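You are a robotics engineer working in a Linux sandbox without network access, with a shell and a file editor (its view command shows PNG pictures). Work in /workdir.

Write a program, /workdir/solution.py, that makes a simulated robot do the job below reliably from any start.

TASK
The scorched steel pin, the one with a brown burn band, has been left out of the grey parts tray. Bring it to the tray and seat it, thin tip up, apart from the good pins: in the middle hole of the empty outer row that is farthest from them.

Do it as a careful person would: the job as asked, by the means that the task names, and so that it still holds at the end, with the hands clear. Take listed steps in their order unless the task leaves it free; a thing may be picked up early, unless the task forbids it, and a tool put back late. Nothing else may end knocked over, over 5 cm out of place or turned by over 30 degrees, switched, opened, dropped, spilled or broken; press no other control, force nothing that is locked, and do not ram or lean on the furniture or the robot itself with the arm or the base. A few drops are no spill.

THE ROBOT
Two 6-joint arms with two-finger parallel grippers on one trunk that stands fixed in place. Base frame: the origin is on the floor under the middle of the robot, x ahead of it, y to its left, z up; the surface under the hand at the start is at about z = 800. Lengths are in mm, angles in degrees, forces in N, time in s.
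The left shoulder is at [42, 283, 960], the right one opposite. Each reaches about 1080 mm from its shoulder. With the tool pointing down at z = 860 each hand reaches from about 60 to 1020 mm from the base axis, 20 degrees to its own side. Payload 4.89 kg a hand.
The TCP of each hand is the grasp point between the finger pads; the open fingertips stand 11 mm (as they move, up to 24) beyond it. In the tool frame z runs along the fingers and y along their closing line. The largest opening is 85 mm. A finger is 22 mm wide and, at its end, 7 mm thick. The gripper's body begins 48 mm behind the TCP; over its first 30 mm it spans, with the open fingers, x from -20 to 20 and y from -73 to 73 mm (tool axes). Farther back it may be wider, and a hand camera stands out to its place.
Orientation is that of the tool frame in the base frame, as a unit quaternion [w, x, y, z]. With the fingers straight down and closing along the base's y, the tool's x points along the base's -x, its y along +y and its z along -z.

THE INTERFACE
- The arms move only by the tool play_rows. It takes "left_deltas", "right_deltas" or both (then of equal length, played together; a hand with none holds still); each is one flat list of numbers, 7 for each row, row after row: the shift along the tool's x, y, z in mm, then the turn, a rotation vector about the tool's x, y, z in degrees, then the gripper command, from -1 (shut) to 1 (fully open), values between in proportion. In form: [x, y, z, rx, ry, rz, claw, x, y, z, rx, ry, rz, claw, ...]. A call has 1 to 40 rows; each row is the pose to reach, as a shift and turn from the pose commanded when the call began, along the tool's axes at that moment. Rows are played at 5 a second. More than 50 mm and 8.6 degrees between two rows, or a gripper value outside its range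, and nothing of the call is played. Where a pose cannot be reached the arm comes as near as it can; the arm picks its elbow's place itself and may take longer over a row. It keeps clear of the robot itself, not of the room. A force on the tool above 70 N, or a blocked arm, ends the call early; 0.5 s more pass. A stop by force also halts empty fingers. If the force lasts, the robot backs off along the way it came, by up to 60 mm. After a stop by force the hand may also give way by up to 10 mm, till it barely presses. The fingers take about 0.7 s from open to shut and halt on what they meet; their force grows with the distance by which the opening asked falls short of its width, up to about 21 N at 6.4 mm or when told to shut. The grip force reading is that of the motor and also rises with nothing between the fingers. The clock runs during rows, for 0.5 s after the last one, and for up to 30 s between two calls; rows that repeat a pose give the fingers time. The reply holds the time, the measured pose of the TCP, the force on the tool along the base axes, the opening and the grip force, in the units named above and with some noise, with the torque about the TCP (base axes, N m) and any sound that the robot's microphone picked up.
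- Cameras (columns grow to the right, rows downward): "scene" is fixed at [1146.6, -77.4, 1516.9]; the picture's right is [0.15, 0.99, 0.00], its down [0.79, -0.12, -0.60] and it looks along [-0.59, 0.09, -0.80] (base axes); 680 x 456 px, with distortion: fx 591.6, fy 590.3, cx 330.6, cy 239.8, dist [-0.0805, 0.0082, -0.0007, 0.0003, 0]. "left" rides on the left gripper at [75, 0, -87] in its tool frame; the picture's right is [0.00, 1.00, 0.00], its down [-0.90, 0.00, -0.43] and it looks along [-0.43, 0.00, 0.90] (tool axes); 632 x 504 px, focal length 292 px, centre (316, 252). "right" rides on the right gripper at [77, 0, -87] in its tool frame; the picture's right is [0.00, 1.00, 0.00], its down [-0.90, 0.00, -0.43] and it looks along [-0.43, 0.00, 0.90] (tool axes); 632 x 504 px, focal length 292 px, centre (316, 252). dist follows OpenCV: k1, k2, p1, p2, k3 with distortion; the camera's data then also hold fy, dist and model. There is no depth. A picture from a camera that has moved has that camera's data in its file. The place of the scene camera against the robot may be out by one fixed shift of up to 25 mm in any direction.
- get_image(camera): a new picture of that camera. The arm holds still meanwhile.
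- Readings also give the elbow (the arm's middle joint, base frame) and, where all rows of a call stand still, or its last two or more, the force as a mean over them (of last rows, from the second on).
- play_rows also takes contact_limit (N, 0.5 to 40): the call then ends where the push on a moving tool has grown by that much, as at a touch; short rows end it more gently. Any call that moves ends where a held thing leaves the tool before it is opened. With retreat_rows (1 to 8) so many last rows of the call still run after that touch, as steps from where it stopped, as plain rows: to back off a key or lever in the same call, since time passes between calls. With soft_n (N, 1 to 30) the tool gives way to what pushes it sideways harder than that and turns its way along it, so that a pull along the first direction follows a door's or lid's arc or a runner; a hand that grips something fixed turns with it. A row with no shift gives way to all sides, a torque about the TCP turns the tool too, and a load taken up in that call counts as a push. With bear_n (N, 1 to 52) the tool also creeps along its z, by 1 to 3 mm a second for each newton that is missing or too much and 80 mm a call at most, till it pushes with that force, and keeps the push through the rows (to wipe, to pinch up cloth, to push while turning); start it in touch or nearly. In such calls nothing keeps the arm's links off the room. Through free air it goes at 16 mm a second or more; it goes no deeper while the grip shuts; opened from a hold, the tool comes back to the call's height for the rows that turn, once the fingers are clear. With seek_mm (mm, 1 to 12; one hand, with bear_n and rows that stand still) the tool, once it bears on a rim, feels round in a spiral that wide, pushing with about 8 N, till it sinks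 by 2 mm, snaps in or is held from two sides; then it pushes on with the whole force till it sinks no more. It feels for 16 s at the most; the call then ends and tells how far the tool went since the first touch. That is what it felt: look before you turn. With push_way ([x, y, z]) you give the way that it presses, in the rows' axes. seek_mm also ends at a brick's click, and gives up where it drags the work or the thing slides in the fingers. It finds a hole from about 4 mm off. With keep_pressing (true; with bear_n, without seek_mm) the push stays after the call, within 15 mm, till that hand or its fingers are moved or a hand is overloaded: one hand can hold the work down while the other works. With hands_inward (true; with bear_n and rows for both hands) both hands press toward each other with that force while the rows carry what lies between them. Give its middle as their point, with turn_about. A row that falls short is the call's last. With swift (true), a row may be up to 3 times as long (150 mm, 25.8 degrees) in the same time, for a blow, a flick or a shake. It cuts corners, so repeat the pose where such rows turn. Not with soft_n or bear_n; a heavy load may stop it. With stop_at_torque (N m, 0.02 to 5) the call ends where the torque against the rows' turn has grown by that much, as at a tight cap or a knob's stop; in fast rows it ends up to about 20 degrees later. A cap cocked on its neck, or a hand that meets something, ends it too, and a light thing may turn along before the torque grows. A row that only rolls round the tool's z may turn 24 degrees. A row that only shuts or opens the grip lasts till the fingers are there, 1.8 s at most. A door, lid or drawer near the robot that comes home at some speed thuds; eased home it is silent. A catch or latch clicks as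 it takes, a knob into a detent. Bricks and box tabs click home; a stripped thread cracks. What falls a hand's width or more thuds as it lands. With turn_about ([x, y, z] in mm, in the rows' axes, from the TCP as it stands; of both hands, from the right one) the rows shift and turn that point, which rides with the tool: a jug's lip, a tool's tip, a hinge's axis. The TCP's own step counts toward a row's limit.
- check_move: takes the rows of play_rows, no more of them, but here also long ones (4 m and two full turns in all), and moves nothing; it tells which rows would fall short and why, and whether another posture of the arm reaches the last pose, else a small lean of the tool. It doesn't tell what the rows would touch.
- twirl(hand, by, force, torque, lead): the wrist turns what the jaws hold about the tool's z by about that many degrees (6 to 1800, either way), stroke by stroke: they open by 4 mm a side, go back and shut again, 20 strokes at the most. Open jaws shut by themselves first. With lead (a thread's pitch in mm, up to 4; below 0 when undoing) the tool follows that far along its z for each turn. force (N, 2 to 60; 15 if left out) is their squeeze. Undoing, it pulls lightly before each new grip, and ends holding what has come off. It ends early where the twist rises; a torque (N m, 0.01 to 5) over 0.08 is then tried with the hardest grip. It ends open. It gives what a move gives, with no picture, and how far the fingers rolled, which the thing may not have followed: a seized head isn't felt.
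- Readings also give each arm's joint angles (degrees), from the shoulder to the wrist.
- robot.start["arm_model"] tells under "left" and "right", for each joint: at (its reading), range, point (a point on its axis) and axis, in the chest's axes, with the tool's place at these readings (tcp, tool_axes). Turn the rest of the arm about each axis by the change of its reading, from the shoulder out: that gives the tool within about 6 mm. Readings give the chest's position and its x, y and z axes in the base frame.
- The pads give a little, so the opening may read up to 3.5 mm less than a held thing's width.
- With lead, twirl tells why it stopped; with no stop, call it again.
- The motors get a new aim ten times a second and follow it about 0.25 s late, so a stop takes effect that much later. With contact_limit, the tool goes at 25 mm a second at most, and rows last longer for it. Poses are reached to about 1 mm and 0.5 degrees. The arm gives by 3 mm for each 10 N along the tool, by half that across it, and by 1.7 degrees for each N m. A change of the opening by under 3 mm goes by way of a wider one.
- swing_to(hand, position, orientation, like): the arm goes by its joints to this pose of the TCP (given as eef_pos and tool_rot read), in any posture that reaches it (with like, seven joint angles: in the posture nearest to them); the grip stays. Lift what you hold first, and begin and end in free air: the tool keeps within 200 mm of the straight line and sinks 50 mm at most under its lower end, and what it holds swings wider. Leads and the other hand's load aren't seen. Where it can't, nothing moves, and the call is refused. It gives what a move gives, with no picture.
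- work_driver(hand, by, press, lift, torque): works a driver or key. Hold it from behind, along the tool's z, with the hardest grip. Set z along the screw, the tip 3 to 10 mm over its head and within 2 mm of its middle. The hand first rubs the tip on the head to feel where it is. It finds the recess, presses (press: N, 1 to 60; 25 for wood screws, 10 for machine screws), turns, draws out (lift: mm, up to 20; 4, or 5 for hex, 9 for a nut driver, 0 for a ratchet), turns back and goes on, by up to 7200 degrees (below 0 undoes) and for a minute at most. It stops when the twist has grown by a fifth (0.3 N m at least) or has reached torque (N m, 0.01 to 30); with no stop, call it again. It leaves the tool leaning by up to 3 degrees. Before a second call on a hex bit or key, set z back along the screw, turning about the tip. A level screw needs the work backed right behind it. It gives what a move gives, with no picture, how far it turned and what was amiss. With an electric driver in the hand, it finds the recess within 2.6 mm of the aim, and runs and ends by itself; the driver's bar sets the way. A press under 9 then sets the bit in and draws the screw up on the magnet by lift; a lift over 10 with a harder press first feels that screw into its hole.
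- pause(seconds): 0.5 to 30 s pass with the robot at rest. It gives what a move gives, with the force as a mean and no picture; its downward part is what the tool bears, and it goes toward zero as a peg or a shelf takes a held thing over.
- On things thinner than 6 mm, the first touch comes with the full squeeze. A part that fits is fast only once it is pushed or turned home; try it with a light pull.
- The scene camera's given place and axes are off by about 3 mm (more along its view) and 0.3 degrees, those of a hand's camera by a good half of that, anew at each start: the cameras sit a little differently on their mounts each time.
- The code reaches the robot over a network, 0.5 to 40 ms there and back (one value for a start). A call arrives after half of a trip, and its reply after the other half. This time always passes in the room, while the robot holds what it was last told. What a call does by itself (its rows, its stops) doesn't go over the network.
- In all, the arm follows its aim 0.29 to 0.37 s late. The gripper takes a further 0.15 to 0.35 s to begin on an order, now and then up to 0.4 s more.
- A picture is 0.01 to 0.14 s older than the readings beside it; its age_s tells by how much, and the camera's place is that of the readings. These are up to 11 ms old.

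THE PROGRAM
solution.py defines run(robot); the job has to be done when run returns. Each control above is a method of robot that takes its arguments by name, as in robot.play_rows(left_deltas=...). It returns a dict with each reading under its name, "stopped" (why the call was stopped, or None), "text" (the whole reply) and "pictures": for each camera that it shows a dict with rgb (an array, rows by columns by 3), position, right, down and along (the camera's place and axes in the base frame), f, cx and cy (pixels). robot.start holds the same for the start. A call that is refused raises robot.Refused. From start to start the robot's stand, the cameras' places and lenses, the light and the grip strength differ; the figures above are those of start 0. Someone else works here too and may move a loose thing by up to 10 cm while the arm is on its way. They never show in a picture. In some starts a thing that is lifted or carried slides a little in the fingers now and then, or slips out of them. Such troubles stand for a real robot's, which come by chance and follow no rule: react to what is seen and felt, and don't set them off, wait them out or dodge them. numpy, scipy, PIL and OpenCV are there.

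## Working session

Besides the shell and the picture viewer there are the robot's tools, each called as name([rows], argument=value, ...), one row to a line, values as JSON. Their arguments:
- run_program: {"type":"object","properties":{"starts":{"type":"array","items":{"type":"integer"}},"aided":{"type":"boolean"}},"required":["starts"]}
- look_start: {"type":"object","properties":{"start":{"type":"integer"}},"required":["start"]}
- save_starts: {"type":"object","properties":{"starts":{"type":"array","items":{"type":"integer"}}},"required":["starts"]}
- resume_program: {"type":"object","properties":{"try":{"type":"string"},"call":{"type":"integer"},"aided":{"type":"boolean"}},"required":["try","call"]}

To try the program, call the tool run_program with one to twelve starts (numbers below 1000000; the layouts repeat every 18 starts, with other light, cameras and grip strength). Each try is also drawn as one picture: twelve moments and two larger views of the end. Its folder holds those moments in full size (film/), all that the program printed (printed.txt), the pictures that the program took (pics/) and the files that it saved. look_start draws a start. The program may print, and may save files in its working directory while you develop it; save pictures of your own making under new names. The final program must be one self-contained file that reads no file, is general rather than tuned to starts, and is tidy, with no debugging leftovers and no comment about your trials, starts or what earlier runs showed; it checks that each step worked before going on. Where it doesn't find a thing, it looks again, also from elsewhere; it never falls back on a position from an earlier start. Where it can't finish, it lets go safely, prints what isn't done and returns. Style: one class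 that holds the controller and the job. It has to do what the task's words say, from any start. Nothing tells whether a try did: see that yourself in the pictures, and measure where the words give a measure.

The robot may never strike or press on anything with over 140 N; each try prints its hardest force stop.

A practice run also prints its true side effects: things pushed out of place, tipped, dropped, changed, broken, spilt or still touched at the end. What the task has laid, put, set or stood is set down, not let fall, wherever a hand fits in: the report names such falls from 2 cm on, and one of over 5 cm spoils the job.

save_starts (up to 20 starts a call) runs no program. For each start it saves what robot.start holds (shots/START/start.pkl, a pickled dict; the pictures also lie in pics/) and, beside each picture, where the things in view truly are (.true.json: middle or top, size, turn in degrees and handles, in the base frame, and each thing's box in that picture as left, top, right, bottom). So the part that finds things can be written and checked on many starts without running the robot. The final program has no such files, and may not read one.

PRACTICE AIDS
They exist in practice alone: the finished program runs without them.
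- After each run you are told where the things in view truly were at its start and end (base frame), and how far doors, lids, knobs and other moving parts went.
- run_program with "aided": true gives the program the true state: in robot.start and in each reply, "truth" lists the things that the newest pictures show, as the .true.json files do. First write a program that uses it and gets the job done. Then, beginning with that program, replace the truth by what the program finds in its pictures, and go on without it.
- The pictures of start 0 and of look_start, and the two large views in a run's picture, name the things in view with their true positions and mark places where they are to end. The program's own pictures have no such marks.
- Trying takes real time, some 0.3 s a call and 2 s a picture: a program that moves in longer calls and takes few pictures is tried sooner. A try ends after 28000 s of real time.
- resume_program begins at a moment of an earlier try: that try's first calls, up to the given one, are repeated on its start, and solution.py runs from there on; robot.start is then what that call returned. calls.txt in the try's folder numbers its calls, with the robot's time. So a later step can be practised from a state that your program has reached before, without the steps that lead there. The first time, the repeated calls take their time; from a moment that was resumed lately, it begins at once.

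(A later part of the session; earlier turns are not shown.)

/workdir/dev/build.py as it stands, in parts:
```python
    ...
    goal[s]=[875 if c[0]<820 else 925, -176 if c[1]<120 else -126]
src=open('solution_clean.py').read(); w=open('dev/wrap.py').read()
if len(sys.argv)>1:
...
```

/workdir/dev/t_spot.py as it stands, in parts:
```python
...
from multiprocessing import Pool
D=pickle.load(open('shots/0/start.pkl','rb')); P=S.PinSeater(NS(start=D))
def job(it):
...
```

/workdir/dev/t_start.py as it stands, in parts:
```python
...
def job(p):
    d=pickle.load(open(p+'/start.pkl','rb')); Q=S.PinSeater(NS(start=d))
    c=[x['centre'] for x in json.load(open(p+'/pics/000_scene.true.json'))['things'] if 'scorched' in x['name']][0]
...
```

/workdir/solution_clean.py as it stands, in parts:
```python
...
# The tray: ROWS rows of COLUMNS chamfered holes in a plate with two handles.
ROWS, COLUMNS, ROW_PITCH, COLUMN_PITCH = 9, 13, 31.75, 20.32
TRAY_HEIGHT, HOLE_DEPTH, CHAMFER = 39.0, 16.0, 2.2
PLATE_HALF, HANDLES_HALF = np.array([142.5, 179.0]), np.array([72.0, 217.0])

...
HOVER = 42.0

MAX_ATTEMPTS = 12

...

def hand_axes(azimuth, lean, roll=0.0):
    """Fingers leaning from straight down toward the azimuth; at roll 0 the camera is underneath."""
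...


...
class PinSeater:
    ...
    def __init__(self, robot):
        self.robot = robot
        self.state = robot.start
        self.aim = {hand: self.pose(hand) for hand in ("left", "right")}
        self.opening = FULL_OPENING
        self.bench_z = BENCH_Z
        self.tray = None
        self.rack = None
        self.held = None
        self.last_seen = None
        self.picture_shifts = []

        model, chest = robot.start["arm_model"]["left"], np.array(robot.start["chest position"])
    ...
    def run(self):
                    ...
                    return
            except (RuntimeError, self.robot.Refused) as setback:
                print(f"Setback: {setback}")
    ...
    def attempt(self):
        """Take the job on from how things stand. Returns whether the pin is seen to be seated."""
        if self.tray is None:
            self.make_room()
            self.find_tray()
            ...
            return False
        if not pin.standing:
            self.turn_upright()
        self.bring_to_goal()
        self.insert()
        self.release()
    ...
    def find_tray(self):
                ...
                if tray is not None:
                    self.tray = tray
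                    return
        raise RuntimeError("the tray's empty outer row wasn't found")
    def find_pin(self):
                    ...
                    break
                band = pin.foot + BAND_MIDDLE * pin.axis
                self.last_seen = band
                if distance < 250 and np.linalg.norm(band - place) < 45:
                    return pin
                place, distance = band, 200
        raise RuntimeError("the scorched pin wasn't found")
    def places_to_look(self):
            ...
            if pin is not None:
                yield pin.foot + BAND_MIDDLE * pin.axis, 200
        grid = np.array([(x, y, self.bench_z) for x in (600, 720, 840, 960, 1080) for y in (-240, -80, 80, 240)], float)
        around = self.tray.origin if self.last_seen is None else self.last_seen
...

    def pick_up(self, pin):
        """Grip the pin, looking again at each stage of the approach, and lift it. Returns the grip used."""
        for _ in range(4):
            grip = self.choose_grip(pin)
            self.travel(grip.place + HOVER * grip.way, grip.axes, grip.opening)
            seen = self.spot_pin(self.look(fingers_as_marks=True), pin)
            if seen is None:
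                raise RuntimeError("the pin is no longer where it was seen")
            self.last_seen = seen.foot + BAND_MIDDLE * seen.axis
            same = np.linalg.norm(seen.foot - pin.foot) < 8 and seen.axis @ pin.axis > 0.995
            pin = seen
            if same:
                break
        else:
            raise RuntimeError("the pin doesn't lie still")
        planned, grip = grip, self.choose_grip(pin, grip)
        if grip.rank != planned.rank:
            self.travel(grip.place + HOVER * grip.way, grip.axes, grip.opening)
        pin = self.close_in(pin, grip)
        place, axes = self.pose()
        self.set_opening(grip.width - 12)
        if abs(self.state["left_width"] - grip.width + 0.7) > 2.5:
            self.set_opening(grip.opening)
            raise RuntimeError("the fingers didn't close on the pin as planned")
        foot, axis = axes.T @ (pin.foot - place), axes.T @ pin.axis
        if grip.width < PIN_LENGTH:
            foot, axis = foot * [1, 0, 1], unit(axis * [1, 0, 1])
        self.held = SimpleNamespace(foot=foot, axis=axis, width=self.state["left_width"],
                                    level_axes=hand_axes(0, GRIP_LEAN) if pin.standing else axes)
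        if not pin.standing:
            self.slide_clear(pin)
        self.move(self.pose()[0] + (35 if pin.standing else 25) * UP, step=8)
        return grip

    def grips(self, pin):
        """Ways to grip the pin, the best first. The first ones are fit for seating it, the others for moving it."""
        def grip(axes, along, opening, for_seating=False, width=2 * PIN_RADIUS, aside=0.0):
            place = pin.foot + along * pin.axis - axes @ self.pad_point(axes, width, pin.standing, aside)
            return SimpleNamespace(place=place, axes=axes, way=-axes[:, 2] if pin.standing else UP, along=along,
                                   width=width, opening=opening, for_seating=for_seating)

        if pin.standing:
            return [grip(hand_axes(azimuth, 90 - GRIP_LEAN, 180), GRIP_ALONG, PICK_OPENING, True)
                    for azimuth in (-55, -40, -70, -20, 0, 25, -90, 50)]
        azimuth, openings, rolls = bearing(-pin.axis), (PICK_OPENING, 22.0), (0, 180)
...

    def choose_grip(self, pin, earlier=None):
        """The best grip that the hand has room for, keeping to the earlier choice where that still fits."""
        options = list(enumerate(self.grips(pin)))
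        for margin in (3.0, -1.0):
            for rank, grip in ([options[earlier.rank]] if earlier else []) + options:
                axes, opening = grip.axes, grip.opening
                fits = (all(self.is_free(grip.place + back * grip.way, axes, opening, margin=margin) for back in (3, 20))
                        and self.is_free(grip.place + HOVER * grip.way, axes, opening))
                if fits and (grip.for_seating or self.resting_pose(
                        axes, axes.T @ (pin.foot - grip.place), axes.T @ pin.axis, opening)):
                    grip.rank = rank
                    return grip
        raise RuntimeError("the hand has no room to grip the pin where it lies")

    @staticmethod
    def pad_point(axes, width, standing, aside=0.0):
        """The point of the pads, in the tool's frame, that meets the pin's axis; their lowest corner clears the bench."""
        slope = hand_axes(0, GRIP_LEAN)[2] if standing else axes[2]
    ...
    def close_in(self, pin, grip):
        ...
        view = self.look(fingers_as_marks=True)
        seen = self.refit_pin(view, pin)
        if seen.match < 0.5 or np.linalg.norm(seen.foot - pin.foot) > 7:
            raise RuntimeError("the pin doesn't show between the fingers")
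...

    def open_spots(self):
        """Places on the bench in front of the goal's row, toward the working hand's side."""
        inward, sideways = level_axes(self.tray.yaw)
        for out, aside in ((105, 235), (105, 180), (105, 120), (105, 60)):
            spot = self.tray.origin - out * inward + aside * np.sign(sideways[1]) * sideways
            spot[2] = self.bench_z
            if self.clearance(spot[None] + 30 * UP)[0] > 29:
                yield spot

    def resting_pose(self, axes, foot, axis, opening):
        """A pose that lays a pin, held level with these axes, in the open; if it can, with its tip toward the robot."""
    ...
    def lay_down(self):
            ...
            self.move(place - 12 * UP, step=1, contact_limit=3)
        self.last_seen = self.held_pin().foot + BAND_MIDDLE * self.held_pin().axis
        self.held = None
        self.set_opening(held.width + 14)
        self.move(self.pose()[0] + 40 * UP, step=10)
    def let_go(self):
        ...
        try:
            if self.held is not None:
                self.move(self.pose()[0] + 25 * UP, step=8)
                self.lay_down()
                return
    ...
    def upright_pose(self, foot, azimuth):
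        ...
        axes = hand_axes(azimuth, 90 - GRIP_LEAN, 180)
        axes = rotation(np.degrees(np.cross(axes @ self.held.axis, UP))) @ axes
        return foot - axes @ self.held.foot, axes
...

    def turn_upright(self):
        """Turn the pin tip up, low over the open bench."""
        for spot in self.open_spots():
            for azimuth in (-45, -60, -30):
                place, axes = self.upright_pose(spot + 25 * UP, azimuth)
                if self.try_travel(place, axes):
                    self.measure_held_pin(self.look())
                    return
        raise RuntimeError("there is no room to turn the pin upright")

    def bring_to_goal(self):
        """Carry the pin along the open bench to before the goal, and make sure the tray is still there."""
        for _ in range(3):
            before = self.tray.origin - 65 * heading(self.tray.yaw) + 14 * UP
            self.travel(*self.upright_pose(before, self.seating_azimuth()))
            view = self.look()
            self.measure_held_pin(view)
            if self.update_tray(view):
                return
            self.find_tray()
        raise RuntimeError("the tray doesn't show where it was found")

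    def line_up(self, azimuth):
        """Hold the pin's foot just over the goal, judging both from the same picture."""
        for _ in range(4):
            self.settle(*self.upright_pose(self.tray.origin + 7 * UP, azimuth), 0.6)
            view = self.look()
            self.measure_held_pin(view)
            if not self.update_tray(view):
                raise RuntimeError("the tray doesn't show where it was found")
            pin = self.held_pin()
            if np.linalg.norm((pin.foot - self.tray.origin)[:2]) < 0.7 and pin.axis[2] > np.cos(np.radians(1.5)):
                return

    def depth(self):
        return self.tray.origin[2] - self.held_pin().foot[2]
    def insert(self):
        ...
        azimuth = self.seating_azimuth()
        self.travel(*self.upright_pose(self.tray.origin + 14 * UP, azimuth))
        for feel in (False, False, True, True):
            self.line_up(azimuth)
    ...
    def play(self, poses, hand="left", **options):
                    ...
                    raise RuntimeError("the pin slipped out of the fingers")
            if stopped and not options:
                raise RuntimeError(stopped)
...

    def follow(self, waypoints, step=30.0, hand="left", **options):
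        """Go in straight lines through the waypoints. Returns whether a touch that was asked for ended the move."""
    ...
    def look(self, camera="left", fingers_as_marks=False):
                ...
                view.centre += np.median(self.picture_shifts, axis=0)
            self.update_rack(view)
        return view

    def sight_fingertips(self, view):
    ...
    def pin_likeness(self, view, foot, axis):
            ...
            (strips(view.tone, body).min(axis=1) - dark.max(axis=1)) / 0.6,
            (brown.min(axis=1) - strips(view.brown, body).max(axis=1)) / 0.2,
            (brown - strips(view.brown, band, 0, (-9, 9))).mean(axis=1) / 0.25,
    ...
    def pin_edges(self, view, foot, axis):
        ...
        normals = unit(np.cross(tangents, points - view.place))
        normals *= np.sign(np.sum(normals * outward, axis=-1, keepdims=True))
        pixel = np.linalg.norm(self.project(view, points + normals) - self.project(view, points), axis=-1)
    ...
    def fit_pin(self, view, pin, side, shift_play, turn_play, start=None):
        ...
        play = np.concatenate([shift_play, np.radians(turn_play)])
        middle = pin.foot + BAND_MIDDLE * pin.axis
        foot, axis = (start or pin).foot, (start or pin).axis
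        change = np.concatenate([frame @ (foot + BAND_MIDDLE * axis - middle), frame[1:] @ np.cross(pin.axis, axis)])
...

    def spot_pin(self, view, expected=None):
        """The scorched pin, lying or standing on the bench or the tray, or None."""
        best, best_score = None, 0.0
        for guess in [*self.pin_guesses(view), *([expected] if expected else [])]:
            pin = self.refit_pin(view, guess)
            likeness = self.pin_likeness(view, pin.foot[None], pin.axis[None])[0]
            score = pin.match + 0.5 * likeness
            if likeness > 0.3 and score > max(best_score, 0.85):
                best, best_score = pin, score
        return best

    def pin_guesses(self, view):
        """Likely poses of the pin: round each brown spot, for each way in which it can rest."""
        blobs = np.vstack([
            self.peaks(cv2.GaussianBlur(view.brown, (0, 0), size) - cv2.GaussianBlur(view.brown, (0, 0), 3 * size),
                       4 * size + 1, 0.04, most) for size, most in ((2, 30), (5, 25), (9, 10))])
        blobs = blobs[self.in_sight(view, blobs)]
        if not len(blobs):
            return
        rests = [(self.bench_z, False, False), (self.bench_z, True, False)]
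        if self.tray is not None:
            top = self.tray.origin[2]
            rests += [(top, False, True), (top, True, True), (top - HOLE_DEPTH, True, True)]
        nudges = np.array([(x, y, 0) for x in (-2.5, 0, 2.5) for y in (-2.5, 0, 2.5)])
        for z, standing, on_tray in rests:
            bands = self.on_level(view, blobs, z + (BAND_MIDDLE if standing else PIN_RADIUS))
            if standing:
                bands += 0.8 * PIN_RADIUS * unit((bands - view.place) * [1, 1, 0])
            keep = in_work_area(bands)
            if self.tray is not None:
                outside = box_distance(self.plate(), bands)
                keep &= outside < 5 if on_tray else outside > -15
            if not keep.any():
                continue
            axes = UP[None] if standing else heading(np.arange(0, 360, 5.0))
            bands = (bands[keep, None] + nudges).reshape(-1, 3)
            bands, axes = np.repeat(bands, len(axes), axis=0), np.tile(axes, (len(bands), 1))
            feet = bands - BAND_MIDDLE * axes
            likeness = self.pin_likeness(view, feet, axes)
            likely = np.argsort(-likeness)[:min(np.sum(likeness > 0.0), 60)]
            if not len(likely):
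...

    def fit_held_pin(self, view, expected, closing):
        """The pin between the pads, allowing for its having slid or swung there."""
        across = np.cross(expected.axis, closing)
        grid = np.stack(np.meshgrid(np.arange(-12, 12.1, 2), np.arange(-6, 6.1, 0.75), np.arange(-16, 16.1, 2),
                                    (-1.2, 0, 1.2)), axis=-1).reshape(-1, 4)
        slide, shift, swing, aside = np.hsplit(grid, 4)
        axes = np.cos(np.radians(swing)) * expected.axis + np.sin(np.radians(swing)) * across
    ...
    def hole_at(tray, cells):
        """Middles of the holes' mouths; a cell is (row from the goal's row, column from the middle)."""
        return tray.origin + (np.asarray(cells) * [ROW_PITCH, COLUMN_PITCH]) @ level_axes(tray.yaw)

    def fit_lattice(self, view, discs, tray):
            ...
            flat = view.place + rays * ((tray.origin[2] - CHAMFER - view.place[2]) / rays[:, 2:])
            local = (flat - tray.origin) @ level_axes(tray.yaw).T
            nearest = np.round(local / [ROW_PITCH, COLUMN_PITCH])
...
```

View /workdir/dev/a.png

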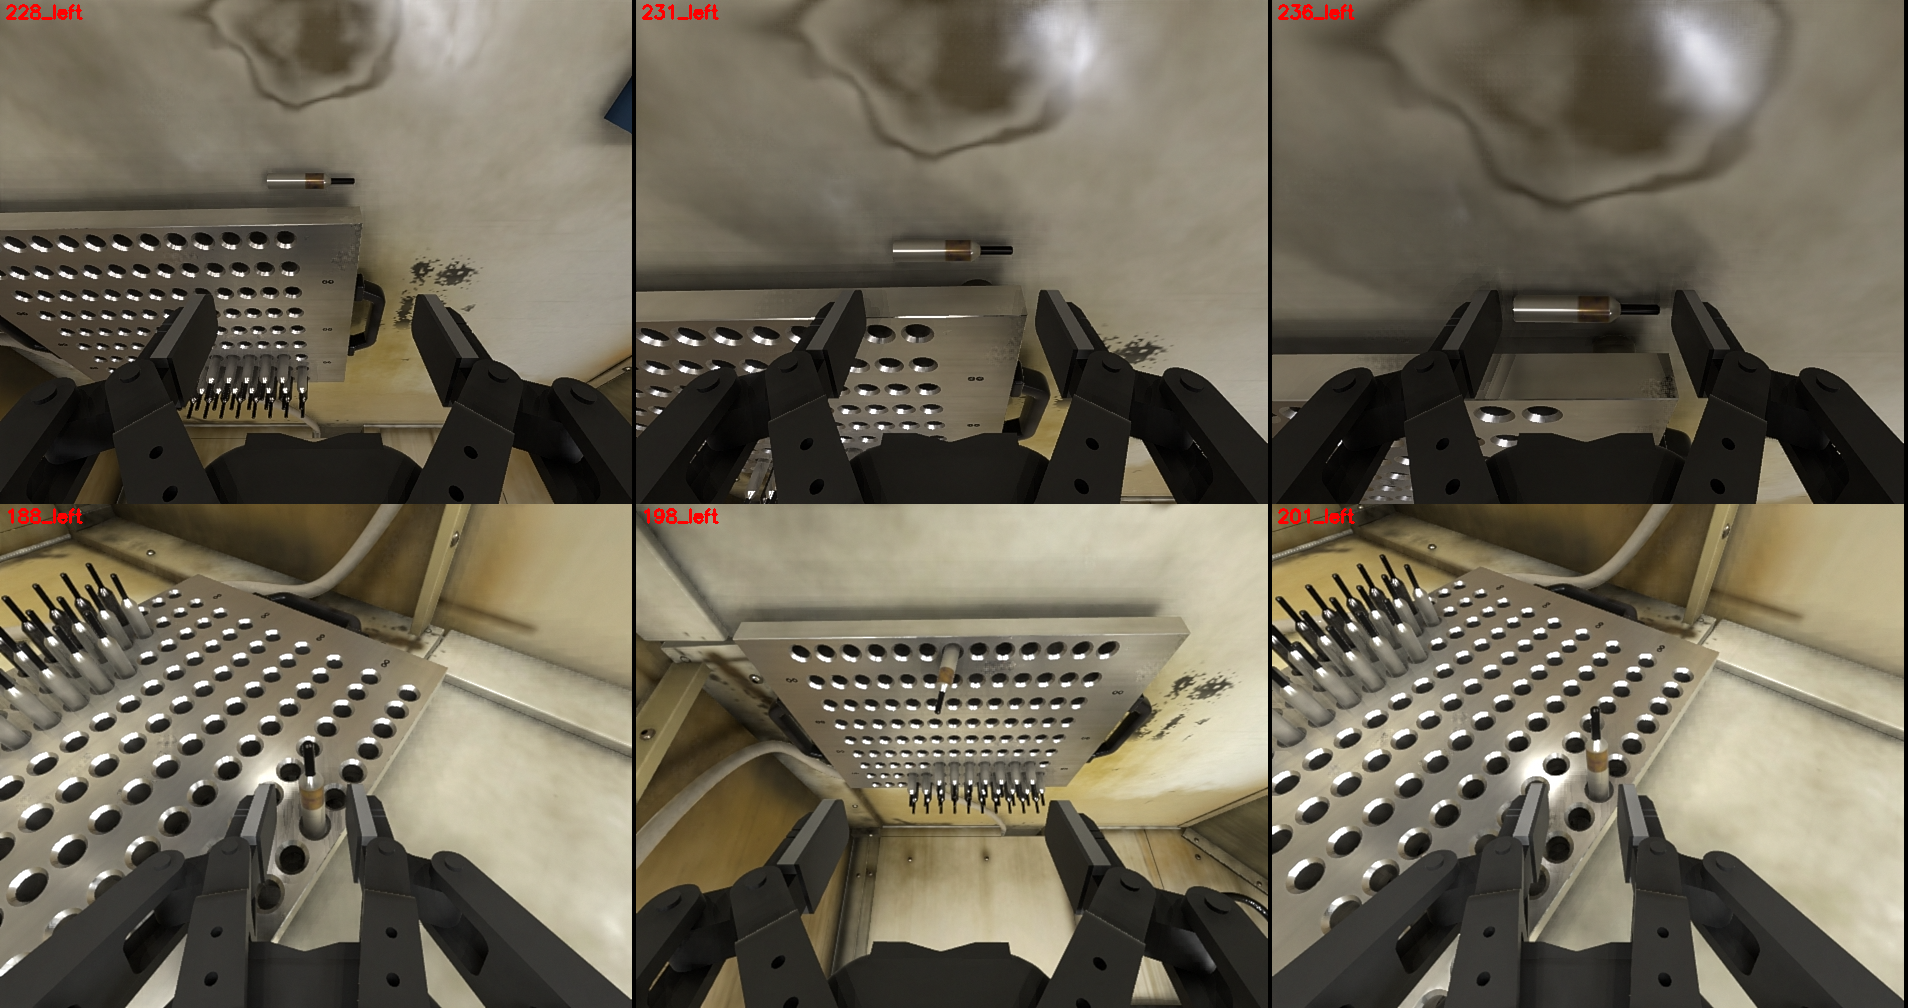

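```bash
cd /workdir && cp solution_clean.py dev/clean_v3.py && python3 - <<'E'
s=open('solution_clean.py').read()
def rep(a,b,n=1):
    global s
    assert s.count(a)==n,(s.count(a),a)
    s=s.replace(a,b)
def between(a,b,new):
    global s
    i=s.index(a); j=s.index(b,i); s=s[:i]+new+s[j:]

rep("MAX_ATTEMPTS = 12","MAX_ATTEMPTS = 30")
rep("ROWS, COLUMNS, ROW_PITCH, COLUMN_PITCH = 9, 13, 31.75, 20.32\n","ROWS, COLUMNS, ROW_PITCH, COLUMN_PITCH = 9, 13, 31.75, 20.32\nPITCHES = np.array([ROW_PITCH, COLUMN_PITCH])\n")
rep('''def hand_axes(''','''def turn_between(one, other):
    """The least turn that takes one direction to another that is not far from it."""
    return rotation(np.degrees(np.cross(one, other)) * np.sqrt(2 / (1 + one @ other)) ** (2 / 3))


def grid_of(*ranges):
    return np.stack(np.meshgrid(*ranges, indexing="ij"), axis=-1).reshape(-1, len(ranges))


def band_of(pin):
    return pin.foot + BAND_MIDDLE * pin.axis


def hand_axes(''')
rep('''    return rotation(np.degrees(np.cross(one, other)) * np.sqrt(2 / (1 + one @ other)) ** (2 / 3))''','''    return rotation(unit(np.cross(one, other)) * np.degrees(np.arccos(np.clip(one @ other, -1.0, 1.0))))''')
rep("The least turn that takes one direction to another that is not far from it.","The least turn that takes one direction to the other.")
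rep('''        self.tray = None
        self.rack = None
''','''        self.tray = None
        self.tray_lost = True
        self.rack = None
''')
rep('''        self.last_seen = None
        self.picture_shifts''','''        self.last_seen = None
        self.failed_grips = []
        self.picture_shifts''')
rep('''        if self.tray is None:
            self.make_room()''','''        if self.tray_lost:
            self.make_room()''')
rep('''        if not pin.standing:
            self.turn_upright()
        self.bring_to_goal()
''','''        self.turn_upright()
        self.check_before_seating()
''')
rep('''                    self.tray = tray
                    return''','''                    self.tray, self.tray_lost = tray, False
                    return''')
rep('''                band = pin.foot + BAND_MIDDLE * pin.axis
                self.last_seen = band
                if distance < 250 and np.linalg.norm(band - place) < 45:
                    return pin
                place, distance = band, 200''','''                self.last_seen = band_of(pin)
                if distance < 250 and np.linalg.norm(band_of(pin) - place) < 45:
                    return pin
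                place, distance = band_of(pin), 200''')
rep("yield pin.foot + BAND_MIDDLE * pin.axis, 200","yield band_of(pin), 200")
rep("grid = np.array([(x, y, self.bench_z) for x in (600, 720, 840, 960, 1080) for y in (-240, -80, 80, 240)], float)","grid = grid_of((600, 720, 840, 960, 1080), (-240, -80, 80, 240), [self.bench_z])")

between("    def pick_up(","    def grips(",'''    def pick_up(self, pin):
        """Grip the pin, looking again at each stage of the approach, and lift it. Returns the grip used."""
        pin, grip = self.hover_over(pin)
        pin = self.close_in(pin, grip)
        place, axes = self.pose()
        self.set_opening(grip.width - 12)
        if abs(self.state["left_width"] - grip.width + 0.7) > 2.5:
            self.set_opening(grip.opening)
            raise RuntimeError("the fingers didn't close on the pin as planned")
        foot, axis = axes.T @ (pin.foot - place), axes.T @ pin.axis
        if grip.width < PIN_LENGTH:
            foot, axis = foot * [1, 0, 1], unit(axis * [1, 0, 1])
        self.held = SimpleNamespace(foot=foot, axis=axis, width=self.state["left_width"],
                                    level_axes=hand_axes(0, GRIP_LEAN) if pin.standing else axes)
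        self.failed_grips = []
        if not pin.standing:
            self.slide_clear(pin)
        self.move(self.pose()[0] + (35 * pin.axis if pin.standing else 25 * UP), step=8)
        return grip

    def hover_over(self, pin):
        """Bring the open hand to just short of a grip, following the pin if it has been moved. Returns both."""
        grip = None
        for _ in range(5):
            grip = self.choose_grip(pin, grip)
            self.travel(grip.place + HOVER * grip.way, grip.axes, grip.opening)
            seen = self.spot_pin(self.look(fingers_as_marks=True), pin)
            if seen is None:
                self.failed_grips.append((band_of(pin), grip.rank))
                raise RuntimeError("the pin is no longer where it was seen")
            self.last_seen = band_of(seen)
            if np.linalg.norm(seen.foot - pin.foot) > 8 or seen.axis @ pin.axis < 0.995:
                grip = None
            elif (refined := self.choose_grip(seen, grip)).rank == grip.rank:
                self.failed_grips.append((band_of(seen), grip.rank))
                return seen, refined
            else:
                grip = refined
            pin = seen
        raise RuntimeError("the pin doesn't lie still")

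''')
rep('''            return [grip(hand_axes(azimuth, 90 - GRIP_LEAN, 180), GRIP_ALONG, PICK_OPENING, True)
''','''            tilt = turn_between(UP, pin.axis)
            return [grip(tilt @ hand_axes(azimuth, 90 - GRIP_LEAN, 180), GRIP_ALONG, PICK_OPENING, True)
''')
between("    def choose_grip(","    @staticmethod\n    def pad_point",'''    def choose_grip(self, pin, earlier=None):
        """The best grip with room for the hand that hasn't been tried here in vain; the earlier one if it still fits."""
        tried = {rank for band, rank in self.tried_grips if np.linalg.norm(band - band_of(pin)) < 20}
        options = list(enumerate(self.grips(pin)))
        for margin in (3.0, -1.0):
            for rank, grip in ([options[earlier.rank]] if earlier else []) + options:
                axes, opening = grip.axes, grip.opening
                fits = (rank not in tried and self.is_free(grip.place + HOVER * grip.way, axes, opening) and all(
                    self.is_free(grip.place + back * grip.way, axes, opening, margin=margin) for back in (3, 20)))
                if fits and (grip.for_seating or self.resting_pose(
                        axes, axes.T @ (pin.foot - grip.place), axes.T @ pin.axis, opening)):
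                    grip.rank = rank
                    return grip
        self.tried_grips = []
        raise RuntimeError("the hand has no room to grip the pin where it lies")

''')
s=s.replace("failed_grips","tried_grips")
rep('''        seen = self.refit_pin(view, pin)
        if seen.match < 0.5 or np.linalg.norm(seen.foot - pin.foot) > 7:''','''        seen = self.refit_pin(view, self.best_pose_near(view, pin))
        if seen.match < 0.5 or np.linalg.norm(band_of(seen) - band_of(pin)) > 7:''')
between("    def open_spots(","    def resting_pose(",'''    def open_spots(self):
        """Places on the bench in front of the tray on the working hand's side, the farthest from the goal first."""
        inward, sideways = level_axes(self.tray.yaw)
        spots = np.array([self.tray.origin - 105 * inward + aside * np.sign(sideways[1]) * sideways
                          for aside in (235, 180, 120, 60)])
        spots[:, 2] = self.bench_z
        return spots[self.clearance(spots + 30 * UP) > 29]

''')
rep("        self.last_seen = self.held_pin().foot + BAND_MIDDLE * self.held_pin().axis\n        self.held = None\n        self.set_opening(held.width + 14)","        self.held = None\n        self.set_opening(held.width + 14)")
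rep("        axes = rotation(np.degrees(np.cross(axes @ self.held.axis, UP))) @ axes","        axes = turn_between(axes @ self.held.axis, UP) @ axes")
between("    def turn_upright(","    def depth(",'''    def turn_upright(self):
        """Turn the pin tip up while carrying it toward the goal, low over the open bench."""
        for spot in self.open_spots()[::-1]:
            for azimuth in (self.seating_azimuth(), -45, -30):
                if self.try_travel(*self.upright_pose(spot + 15 * UP, azimuth)):
                    return
        raise RuntimeError("there is no room to turn the pin upright")

    def check_before_seating(self):
        """Look how the pin sits in the fingers and whether the tray is still there, if need be from nearer by."""
        view = self.look()
        self.measure_held_pin(view)
        if not view.shows_tray:
            before = self.tray.origin - 65 * heading(self.tray.yaw) + 14 * UP
            self.travel(*self.upright_pose(before, self.seating_azimuth()))
            self.sight_pin_and_tray()

    def sight_pin_and_tray(self):
        view = self.look()
        self.measure_held_pin(view)
        if not view.shows_tray:
            self.tray_lost = True
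            raise RuntimeError("the tray doesn't show where it was found")

    def line_up(self, azimuth):
        """Hold the pin's foot just over the goal, judging both from the same picture."""
        for _ in range(4):
            self.sight_pin_and_tray()
            pin = self.held_pin()
            if np.linalg.norm((pin.foot - self.tray.origin)[:2]) < 0.7 and pin.axis[2] > np.cos(np.radians(1.5)):
                return
            self.settle(*self.upright_pose(self.tray.origin + 7 * UP, azimuth), 0.6)

''')
rep("self.travel(*self.upright_pose(self.tray.origin + 14 * UP, azimuth))\n        for feel","self.travel(*self.upright_pose(self.tray.origin + 11 * UP, azimuth))\n        for feel")
rep('''            view = self.look()
            if self.update_tray(view):
                seated''','''            view = self.look()
            if view.shows_tray:
                seated''')
between("            if self.held is not None:\n                self.last_seen = self.held_pin()","            if stopped and not options:",'''            if self.held is not None:
                self.check_grip(stopped or "")
''')
rep('''    def follow(self, waypoints''','''    def check_grip(self, stopped):
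        """Notice from the opening and the robot's report whether the pin has gone or hangs by its thin tip alone."""
        held, width = self.held, self.state["left_width"]
        self.last_seen = band_of(self.held_pin())
        if width < max(2.5, held.width - 10) or "left the tool" in stopped:
            self.held = None
            self.last_seen[2] = self.bench_z
            raise RuntimeError("the pin slipped out of the fingers")
        if width < held.width - 4:
            held.foot, held.width = held.foot - (TIP_FROM + 8 - GRIP_ALONG) * held.axis, width
            raise RuntimeError("the pin has slid too far in the fingers")

    def follow(self, waypoints''')
rep('''            self.update_rack(view)
        return view''','''            self.update_rack(view)
            view.shows_tray = self.tray is not None and self.update_tray(view)
        return view''')

# seeing the pin
rep("(brown.min(axis=1) - strips(view.brown, body).max(axis=1)) / 0.2,","(brown.mean(axis=1) - strips(view.brown, body).max(axis=1)) / 0.22,")
between("    def spot_pin(","    def fit_held_pin(",'''    def spot_pin(self, view, expected=None):
        """The scorched pin, lying or standing on the bench or the tray, or None."""
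        guesses = [guess for poses in self.possible_poses(view) for guess in self.likely_poses(view, *poses)]
        best, best_score = None, 0.85
        for guess in guesses + ([self.best_pose_near(view, expected)] if expected else []):
            pin = self.refit_pin(view, guess)
            likeness = self.pin_likeness(view, pin.foot[None], pin.axis[None])[0]
            if likeness > 0.3 and pin.match + 0.5 * likeness > best_score:
                best, best_score = pin, pin.match + 0.5 * likeness
        return best

    def possible_poses(self, view):
        """Feet and axes that put the band on one of the picture's brown spots, for each way that the pin can rest."""
        blobs = np.vstack([
            self.peaks(cv2.GaussianBlur(view.brown, (0, 0), size) - cv2.GaussianBlur(view.brown, (0, 0), 3 * size),
                       4 * size + 1, 0.04, most) for size, most in ((2, 30), (5, 25), (9, 10))])
        blobs = blobs[self.in_sight(view, blobs)]
        if not len(blobs):
            return
        for z in [self.bench_z] + ([self.tray.origin[2]] if self.tray else []):
            for axes in (heading(np.arange(0, 360, 5.0)), UP[None]):
                bands = self.on_level(view, blobs, z + max(BAND_MIDDLE * axes[0, 2], PIN_RADIUS))
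                bands += 0.8 * PIN_RADIUS * axes[0, 2] * unit((bands - view.place) * [1, 1, 0])
                keep = in_work_area(bands)
                if self.tray is not None:
                    outside = box_distance(self.plate(), bands)
                    keep &= outside < 5 if z > self.bench_z else outside > -15
                bands = (bands[keep, None] + grid_of((-2.5, 0, 2.5), (-2.5, 0, 2.5), [0])).reshape(-1, 1, 3)
                yield (bands - BAND_MIDDLE * axes).reshape(-1, 3), np.tile(axes, (len(bands), 1))
        if self.tray is not None:
            holes = self.hole_at(self.tray, grid_of(range(self.tray.first_filled_row), np.arange(COLUMNS) - COLUMNS // 2))
            bands = self.on_level(view, blobs, self.tray.origin[2] + BAND_MIDDLE - HOLE_DEPTH / 2)
            holes = holes[np.linalg.norm((holes[:, None] - bands)[..., :2], axis=2).min(axis=1) < 20] - 2 * CHAMFER * UP
            for sunk, most in ((HOLE_DEPTH, 0.07), (10.0, 0.28), (5.0, 0.42)):
                leans = np.arange(-most, most + 0.01, 0.07)
                axes = unit(grid_of(leans, leans, [1.0]))
                feet = holes[:, None] - (sunk - 2 * CHAMFER) * axes
                yield feet.reshape(-1, 3), np.tile(axes, (len(holes), 1))

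    def likely_poses(self, view, feet, axes, most=4, least=0.0):
        """The few of these poses that suit the picture best."""
        likeness = self.pin_likeness(view, feet, axes) if len(feet) else np.zeros(0)
        likely = np.argsort(-likeness)[:min(np.sum(likeness > least), 60)]
        if not len(likely):
            return []
        scores = self.outline_match(view, feet[likely], axes[likely], 2.5) + 0.5 * likeness[likely]
        return [SimpleNamespace(foot=feet[index], axis=axes[index], standing=axes[index, 2] > 0.5)
                for index in likely[np.argsort(-scores)[:most]]]

    def best_pose_near(self, view, pin):
        """The pose within a few mm and degrees of the expected one that suits the picture best."""
        shifts = grid_of(np.arange(-6, 6.1, 1.5), np.arange(-6, 6.1, 1.5), [0])[:, None]
        axes = np.array([rotation(turn * UP) @ pin.axis for turn in (-4, 0, 4)])
        feet = (band_of(pin) + shifts - BAND_MIDDLE * axes).reshape(-1, 3)
        return self.likely_poses(view, feet, np.tile(axes, (len(shifts), 1)), 1, -np.inf)[0]

    def refit_pin(self, view, pin):
        """Fit a pin that lies or stands at a known height."""
        if pin.standing:
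            fitted = self.fit_pin(view, pin, unit(np.cross(heading(90.0), pin.axis)), (0.5, 4, 4), (1.0, 1.0))
        else:
            fitted = self.fit_pin(view, pin, np.cross(UP, pin.axis), (5, 5, 0.1), (0.2, 10))
        fitted.standing = pin.standing
        return fitted

''')
rep('''        grid = np.stack(np.meshgrid(np.arange(-12, 12.1, 2), np.arange(-6, 6.1, 0.75), np.arange(-16, 16.1, 2),
                                    (-1.2, 0, 1.2)), axis=-1).reshape(-1, 4)
''','''        grid = grid_of(np.arange(-12, 12.1, 2), np.arange(-6, 6.1, 0.75), np.arange(-16, 16.1, 2), (-1.2, 0, 1.2))
''')
rep("        middle = pin.foot + BAND_MIDDLE * pin.axis\n","        middle = band_of(pin)\n")
rep("(np.asarray(cells) * [ROW_PITCH, COLUMN_PITCH])","(np.asarray(cells) * PITCHES)")
between("            local = (flat - tray.origin) @ level_axes(tray.yaw).T\n","            if near.sum() < 4:",'''            local = (flat - tray.origin) @ level_axes(tray.yaw).T
            within = np.linalg.norm(local, axis=1) < reach
            local -= np.angle(np.exp(2j * np.pi * local[within] / PITCHES).sum(axis=0)) * PITCHES / (2 * np.pi)
            nearest = np.round(local / PITCHES)
            near = within & (np.linalg.norm(local - nearest * PITCHES, axis=1) < 4.0)
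''')
rep("        if len(cells) < max(COLUMNS, 0.6 * len(discs)) or np.linalg.norm(tray.origin - self.tray.origin) > 9:","        if len(cells) < max(COLUMNS, 0.6 * len(discs)) or np.linalg.norm(tray.origin - self.tray.origin) > 12:")
open('solution_clean.py','w').write(s)
E
python3 dev/t_dbg.py | grep -A1 namespace; python3 dev/mkset.py; time python3 dev/t_spot.py
```

```text
64 64 namespace(origin=array([ 923.95, -122.44,  842.69]), yaw=np.float64(1.203173329235225))
[[ 0  0  0  0  1  1  1  3  0  1  3  4  4  2  3  2  5  1  1  4  2  3  0  1  2  2  3  2  5  2  4  0  5  3  1  1  2  0  4  5  4  2  3  6  3  6  1  2  2  4  5  4  4  5  3  5  3  6  5  7  6  6  7  7]
--
63 63 namespace(origin=array([ 924.29, -122.83,  842.81]), yaw=np.float64(1.2157563710023875))
[[ 0  0  0  0  1  1  1  1  3  4  1  4  0  3  3  2  2  1  1  2  3  4  2  2  0  5  2  2  4  1  3  3  0  5  1  0  2  3  4  2  4  5  1  3  6  2  6  4  3  4  2  5  5  5  4  3  6  6  7  6  5  7  7]
--
66 66 namespace(origin=array([ 926.24, -126.34,  833.97]), yaw=np.float64(1.0702398199087617))
[[ 0  0  0  1  1  0  1  1  2  0  1  5  1  4  5  4  4  2  4  0  1  5  3  2  2  1  3  1  3  0  2  3  1  5  3  0  3  2  2  4  6  6  4  2  2  2  2  7  4  3  8  4  5  3  4  8  3  5  5  6  3  5  7  7  6
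--
64 64 namespace(origin=array([ 926.38, -126.41,  833.86]), yaw=np.float64(1.0298420303884066))
[[ 0  0  1  1  0  0  1  2  5  1  4  1  0  4  5  2  4  4  1  5  2  2  3  1  3  2  5  3  2  0  1  1  2  3  3  6  2  0  4  4  2  3  6  2  2  3  5  3  4  5  8  3  4  4  7  8  5  5  6  3  6  6  7  7]
381 381/workdir/solution_clean.py:910: RuntimeWarning: invalid value encountered in divide
  slope = steps / np.sum(steps * steps, axis=1, keepdims=True)
multiprocessing.pool.RemoteTraceback: 
"""
Traceback (most recent call last):
  File "/workdir/dev/t_spot.py", line 13, in job
    v=P.view_of(load(it['p']),it['w']); pin=P.spot_pin(v); t=it['true']
                                            ~~~~~~~~~~^^^
  File "/workdir/solution_clean.py", line 924, in spot_pin
    pin = self.refit_pin(view, guess)
  File "/workdir/solution_clean.py", line 978, in refit_pin
    fitted = self.fit_pin(view, pin, unit(np.cross(heading(90.0), pin.axis)), (0.5, 4, 4), (1.0, 1.0))
  File "/workdir/solution_clean.py", line 913, in fit_pin
    change += np.linalg.lstsq(np.vstack([jacobian * weight[:, None], np.diag(1 / play)]),
              ~~~~~~~~~~~~~~~^^^^^^^^^^^^^^^^^^^^^^^^^^^^^^^^^^^^^^^^^^^^^^^^^^^^^^^^^^^^
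numpy.linalg.LinAlgError: SVD did not converge in Linear Least Squares
"""

The above exception was the direct cause of the following exception:

Traceback (most recent call last):
  File "/workdir/dev/t_spot.py", line 25, in <module>
    I=pickle.load(open('dev/set.pkl','rb')); R=Pool(2).map(job,I,4)
                                               ~~~~~~~~~~~^^^^^^^^^
numpy.linalg.LinAlgError: SVD did not converge in Linear Least Squares

real	3m37.007s
user	6m38.241s
sys	0m6.597s
```

```bash
cd /workdir && python3 - <<'E'
s=open('solution_clean.py').read()
def rep(a,b,n=1):
    global s
    assert s.count(a)==n,(s.count(a),a)
    s=s.replace(a,b)
rep("normals *= np.sign(np.sum(normals * outward, axis=-1, keepdims=True))","normals *= np.where(np.sum(normals * outward, axis=-1, keepdims=True) < 0, -1, 1)")
rep("slope = steps / np.sum(steps * steps, axis=1, keepdims=True)","slope = steps / np.maximum(np.sum(steps * steps, axis=1, keepdims=True), 1e-9)")
rep("        self.robot = robot\n","        self.robot = robot\n        self.setbacks = (RuntimeError, np.linalg.LinAlgError, robot.Refused)\n")
s=s.replace("except (RuntimeError, self.robot.Refused) as setback","except self.setbacks as setback")
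open('solution_clean.py','w').write(s)
E
sed -i 's/NS(start=D)/NS(start=D,Refused=KeyError)/' dev/t_spot.py; sed -i 's/NS(start=d)/NS(start=d,Refused=KeyError)/' dev/t_start.py; time python3 dev/t_spot.py
```

```text
010_start200 {'none': 1, 'ok': 3}
010_start201 {'none': 2, 'ok': 10}
010_start202 {'none': 1, 'ok': 9, 'FALSE': 1, 'miss': 1}
010_start203 {'none': 2, 'ok': 6, 'miss': 1}
010_start205 {'none': 1, 'ok': 3}
010_start206 {'none': 1, 'ok': 3}
010_start208 {'none': 1, 'ok': 3}
010_start209 {'none': 1, 'ok': 6, 'level': 2}
011_start200 {'none': 2, 'ok': 15, 'FALSE': 1, 'miss': 1}
011_start201 {'none': 14, 'ok': 33, 'miss': 1, 'level': 1, 'FALSE': 1}
011_start204 {'none': 1, 'ok': 12, 'miss': 1, 'level': 1}
011_start206 {'none': 1, 'ok': 4}
011_start207 {'none': 1, 'ok': 11, 'level': 1}
011_start210 {'none': 1, 'ok': 2, 'miss': 1}
011_start211 {'none': 2, 'ok': 26, 'miss': 1}
012_start211 {'none': 2, 'ok': 6, 'miss': 1}
012_start213 {'none': 2, 'ok': 15, 'miss': 3}
012_start214 {'none': 1, 'ok': 31, 'miss': 4}
012_start215 {'none': 1, 'ok': 28, 'miss': 1}
012_start216 {'none': 1, 'ok': 41}
012_start217 {'none': 1, 'ok': 5, 'miss': 2}
012_start218 {'none': 2, 'ok': 36, 'miss': 5}
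Counter({'ok': 308, 'none': 42, 'miss': 23, 'level': 5, 'FALSE': 3})
['010_start202/037_left:FALSE', '010_start209/049_left:level', '010_start209/053_left:level', '011_start200/059_scene:FALSE', '011_start201/065_scene:level', '011_start201/103_left:FALSE', '011_start204/109_left:level', '011_start207/097_left:level']
real	3m42.506s
user	6m59.630s
sys	0m6.770s
```

```bash
cd /workdir && python3 dev/t_show.py FALSE,level,miss | cut -c1-260 | sed 's/np.float..//g; s/array//g; s/, dtype=float32//g'
```

```text
010_start202/pics/037_left FALSE true [824. -29. 806.] fit 0.7 [0.41] [-1.71 -2.27 -0.  ] found ((0.55), ([0.71]), ([826.9 , -35.17, 832.45]), (-0.012088434060451982))
010_start202/pics/070_left miss true [815.   8. 806.] fit 0.68 [1.1] [-3.36 -1.47 -0.04] found None
010_start203/pics/051_left miss true [823. -27. 806.] fit 0.67 [0.92] [-0.68  1.86 -0.02] found None
010_start209/pics/049_left level true [ 957. -106.  855.] fit 0.75 [0.61] [ 1.74 -1.65 -0.04] found ((0.67), ([0.59]), ([952.84, -98.88, 869.72]), (0.9998714479755662))
010_start209/pics/053_left level true [ 957. -106.  855.] fit 0.75 [0.6] [ 1.44 -1.5   0.02] found ((0.71), ([0.76]), ([ 955.68, -104.6 ,  864.4 ]), (0.995602921545228))
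011_start200/pics/059_scene FALSE true [842. 200. 806.] fit 0.24 [-0.51] [ 2.75 -1.8  -0.  ] found ((0.7), ([0.74]), ([817.83, 214.56, 806.  ]), (-0.23264936082851279))
011_start200/pics/088_left miss true [842. 137. 806.] fit 0.7 [1.03] [-2.16  0.23 -0.03] found None
011_start201/pics/024_left miss true [827.  52. 806.] fit 0.8 [1.1] [-2.44  0.25 -0.04] found None
011_start201/pics/065_scene level true [893. -66. 846.] fit 0.33 [-1.46] [ 1.16 -2.39 -0.  ] found ((0.83), ([0.97]), ([857.76, -69.99, 806.  ]), (0.9999135041355527))
011_start201/pics/103_left FALSE true [893. -66. 846.] fit 0.72 [1.08] [-3.52  0.27 -0.  ] found ((0.59), ([0.54]), ([902.43, -63.3 , 843.6 ]), (0.17362860795976076))
011_start204/pics/079_left miss true [765. 105. 806.] fit 0.82 [1.1] [ 1.21 -2.1   0.03] found None
011_start204/pics/109_left level true [ 875. -127.  855.] fit 0.75 [0.43] [ 0.72  2.56 -0.03] found ((0.59), ([0.55]), ([ 870.86, -114.98,  872.74]), (0.9999870606530943))
011_start207/pics/097_left level true [ 876. -125.  855.] fit 0.81 [0.57] [-0.16 -1.64  0.03] found ((0.77), ([0.58]), ([ 874.08, -123.94,  861.2 ]), (0.9984825195580745))
011_start210/pics/016_left miss true [798. 150. 806.] fit 0.83 [1.11] [-2.42 -1.56 -0.04] found None
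011_start211/pics/016_left miss true [848. 100. 806.] fit 0.41 [-0.73] [ 0.66 -1.3  -0.  ] found None
012_start211/pics/047_left miss true [713.  21. 806.] fit 0.4 [-1.19] [-0.42 -0.04 -0.  ] found None
012_start213/pics/047_left miss true [846.  90. 806.] fit 0.78 [1.11] [-0.61 -2.32 -0.04] found None
012_start213/pics/088_left miss true [816. 107. 806.] fit 0.75 [1.08] [-2.85 -0.96 -0.04] found None
012_start213/pics/107_left miss true [848.  91. 806.] fit 0.2 [-1.21] [2.86 2.11 0.01] found None
012_start214/pics/019_left miss true [785. 145. 806.] fit 0.83 [1.1] [-2.37 -0.42  0.03] found None
012_start214/pics/092_left miss true [810. 111. 806.] fit 0.16 [-1.12] [ 1.79 -1.05  0.  ] found None
012_start214/pics/127_left miss true [840.  88. 806.] fit 0.81 [1.09] [-1.66 -0.61  0.03] found None
012_start215/pics/039_left miss true [816. 109. 806.] fit 0.7 [1.06] [-4.28  0.58 -0.04] found None
012_start217/pics/036_left miss true [798.  75. 806.] fit 0.19 [-1.01] [2.42 1.38 0.  ] found None
012_start217/pics/065_left miss true [ 925. -177.  855.] fit 0.72 [0.34] [ 1.01  1.46 -0.05] found None
012_start218/pics/116_left miss true [846. -70. 806.] fit 0.56 [0.95] [-0.63  2.65 -0.03] found None
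012_start218/pics/134_left miss true [844. -42. 806.] fit 0.59 [0.81] [-2.23  2.16 -0.04] found None
012_start218/pics/174_left miss true [809.  76. 806.] fit 0.61 [0.97] [ 0.09 -2.21 -0.04] found None
```

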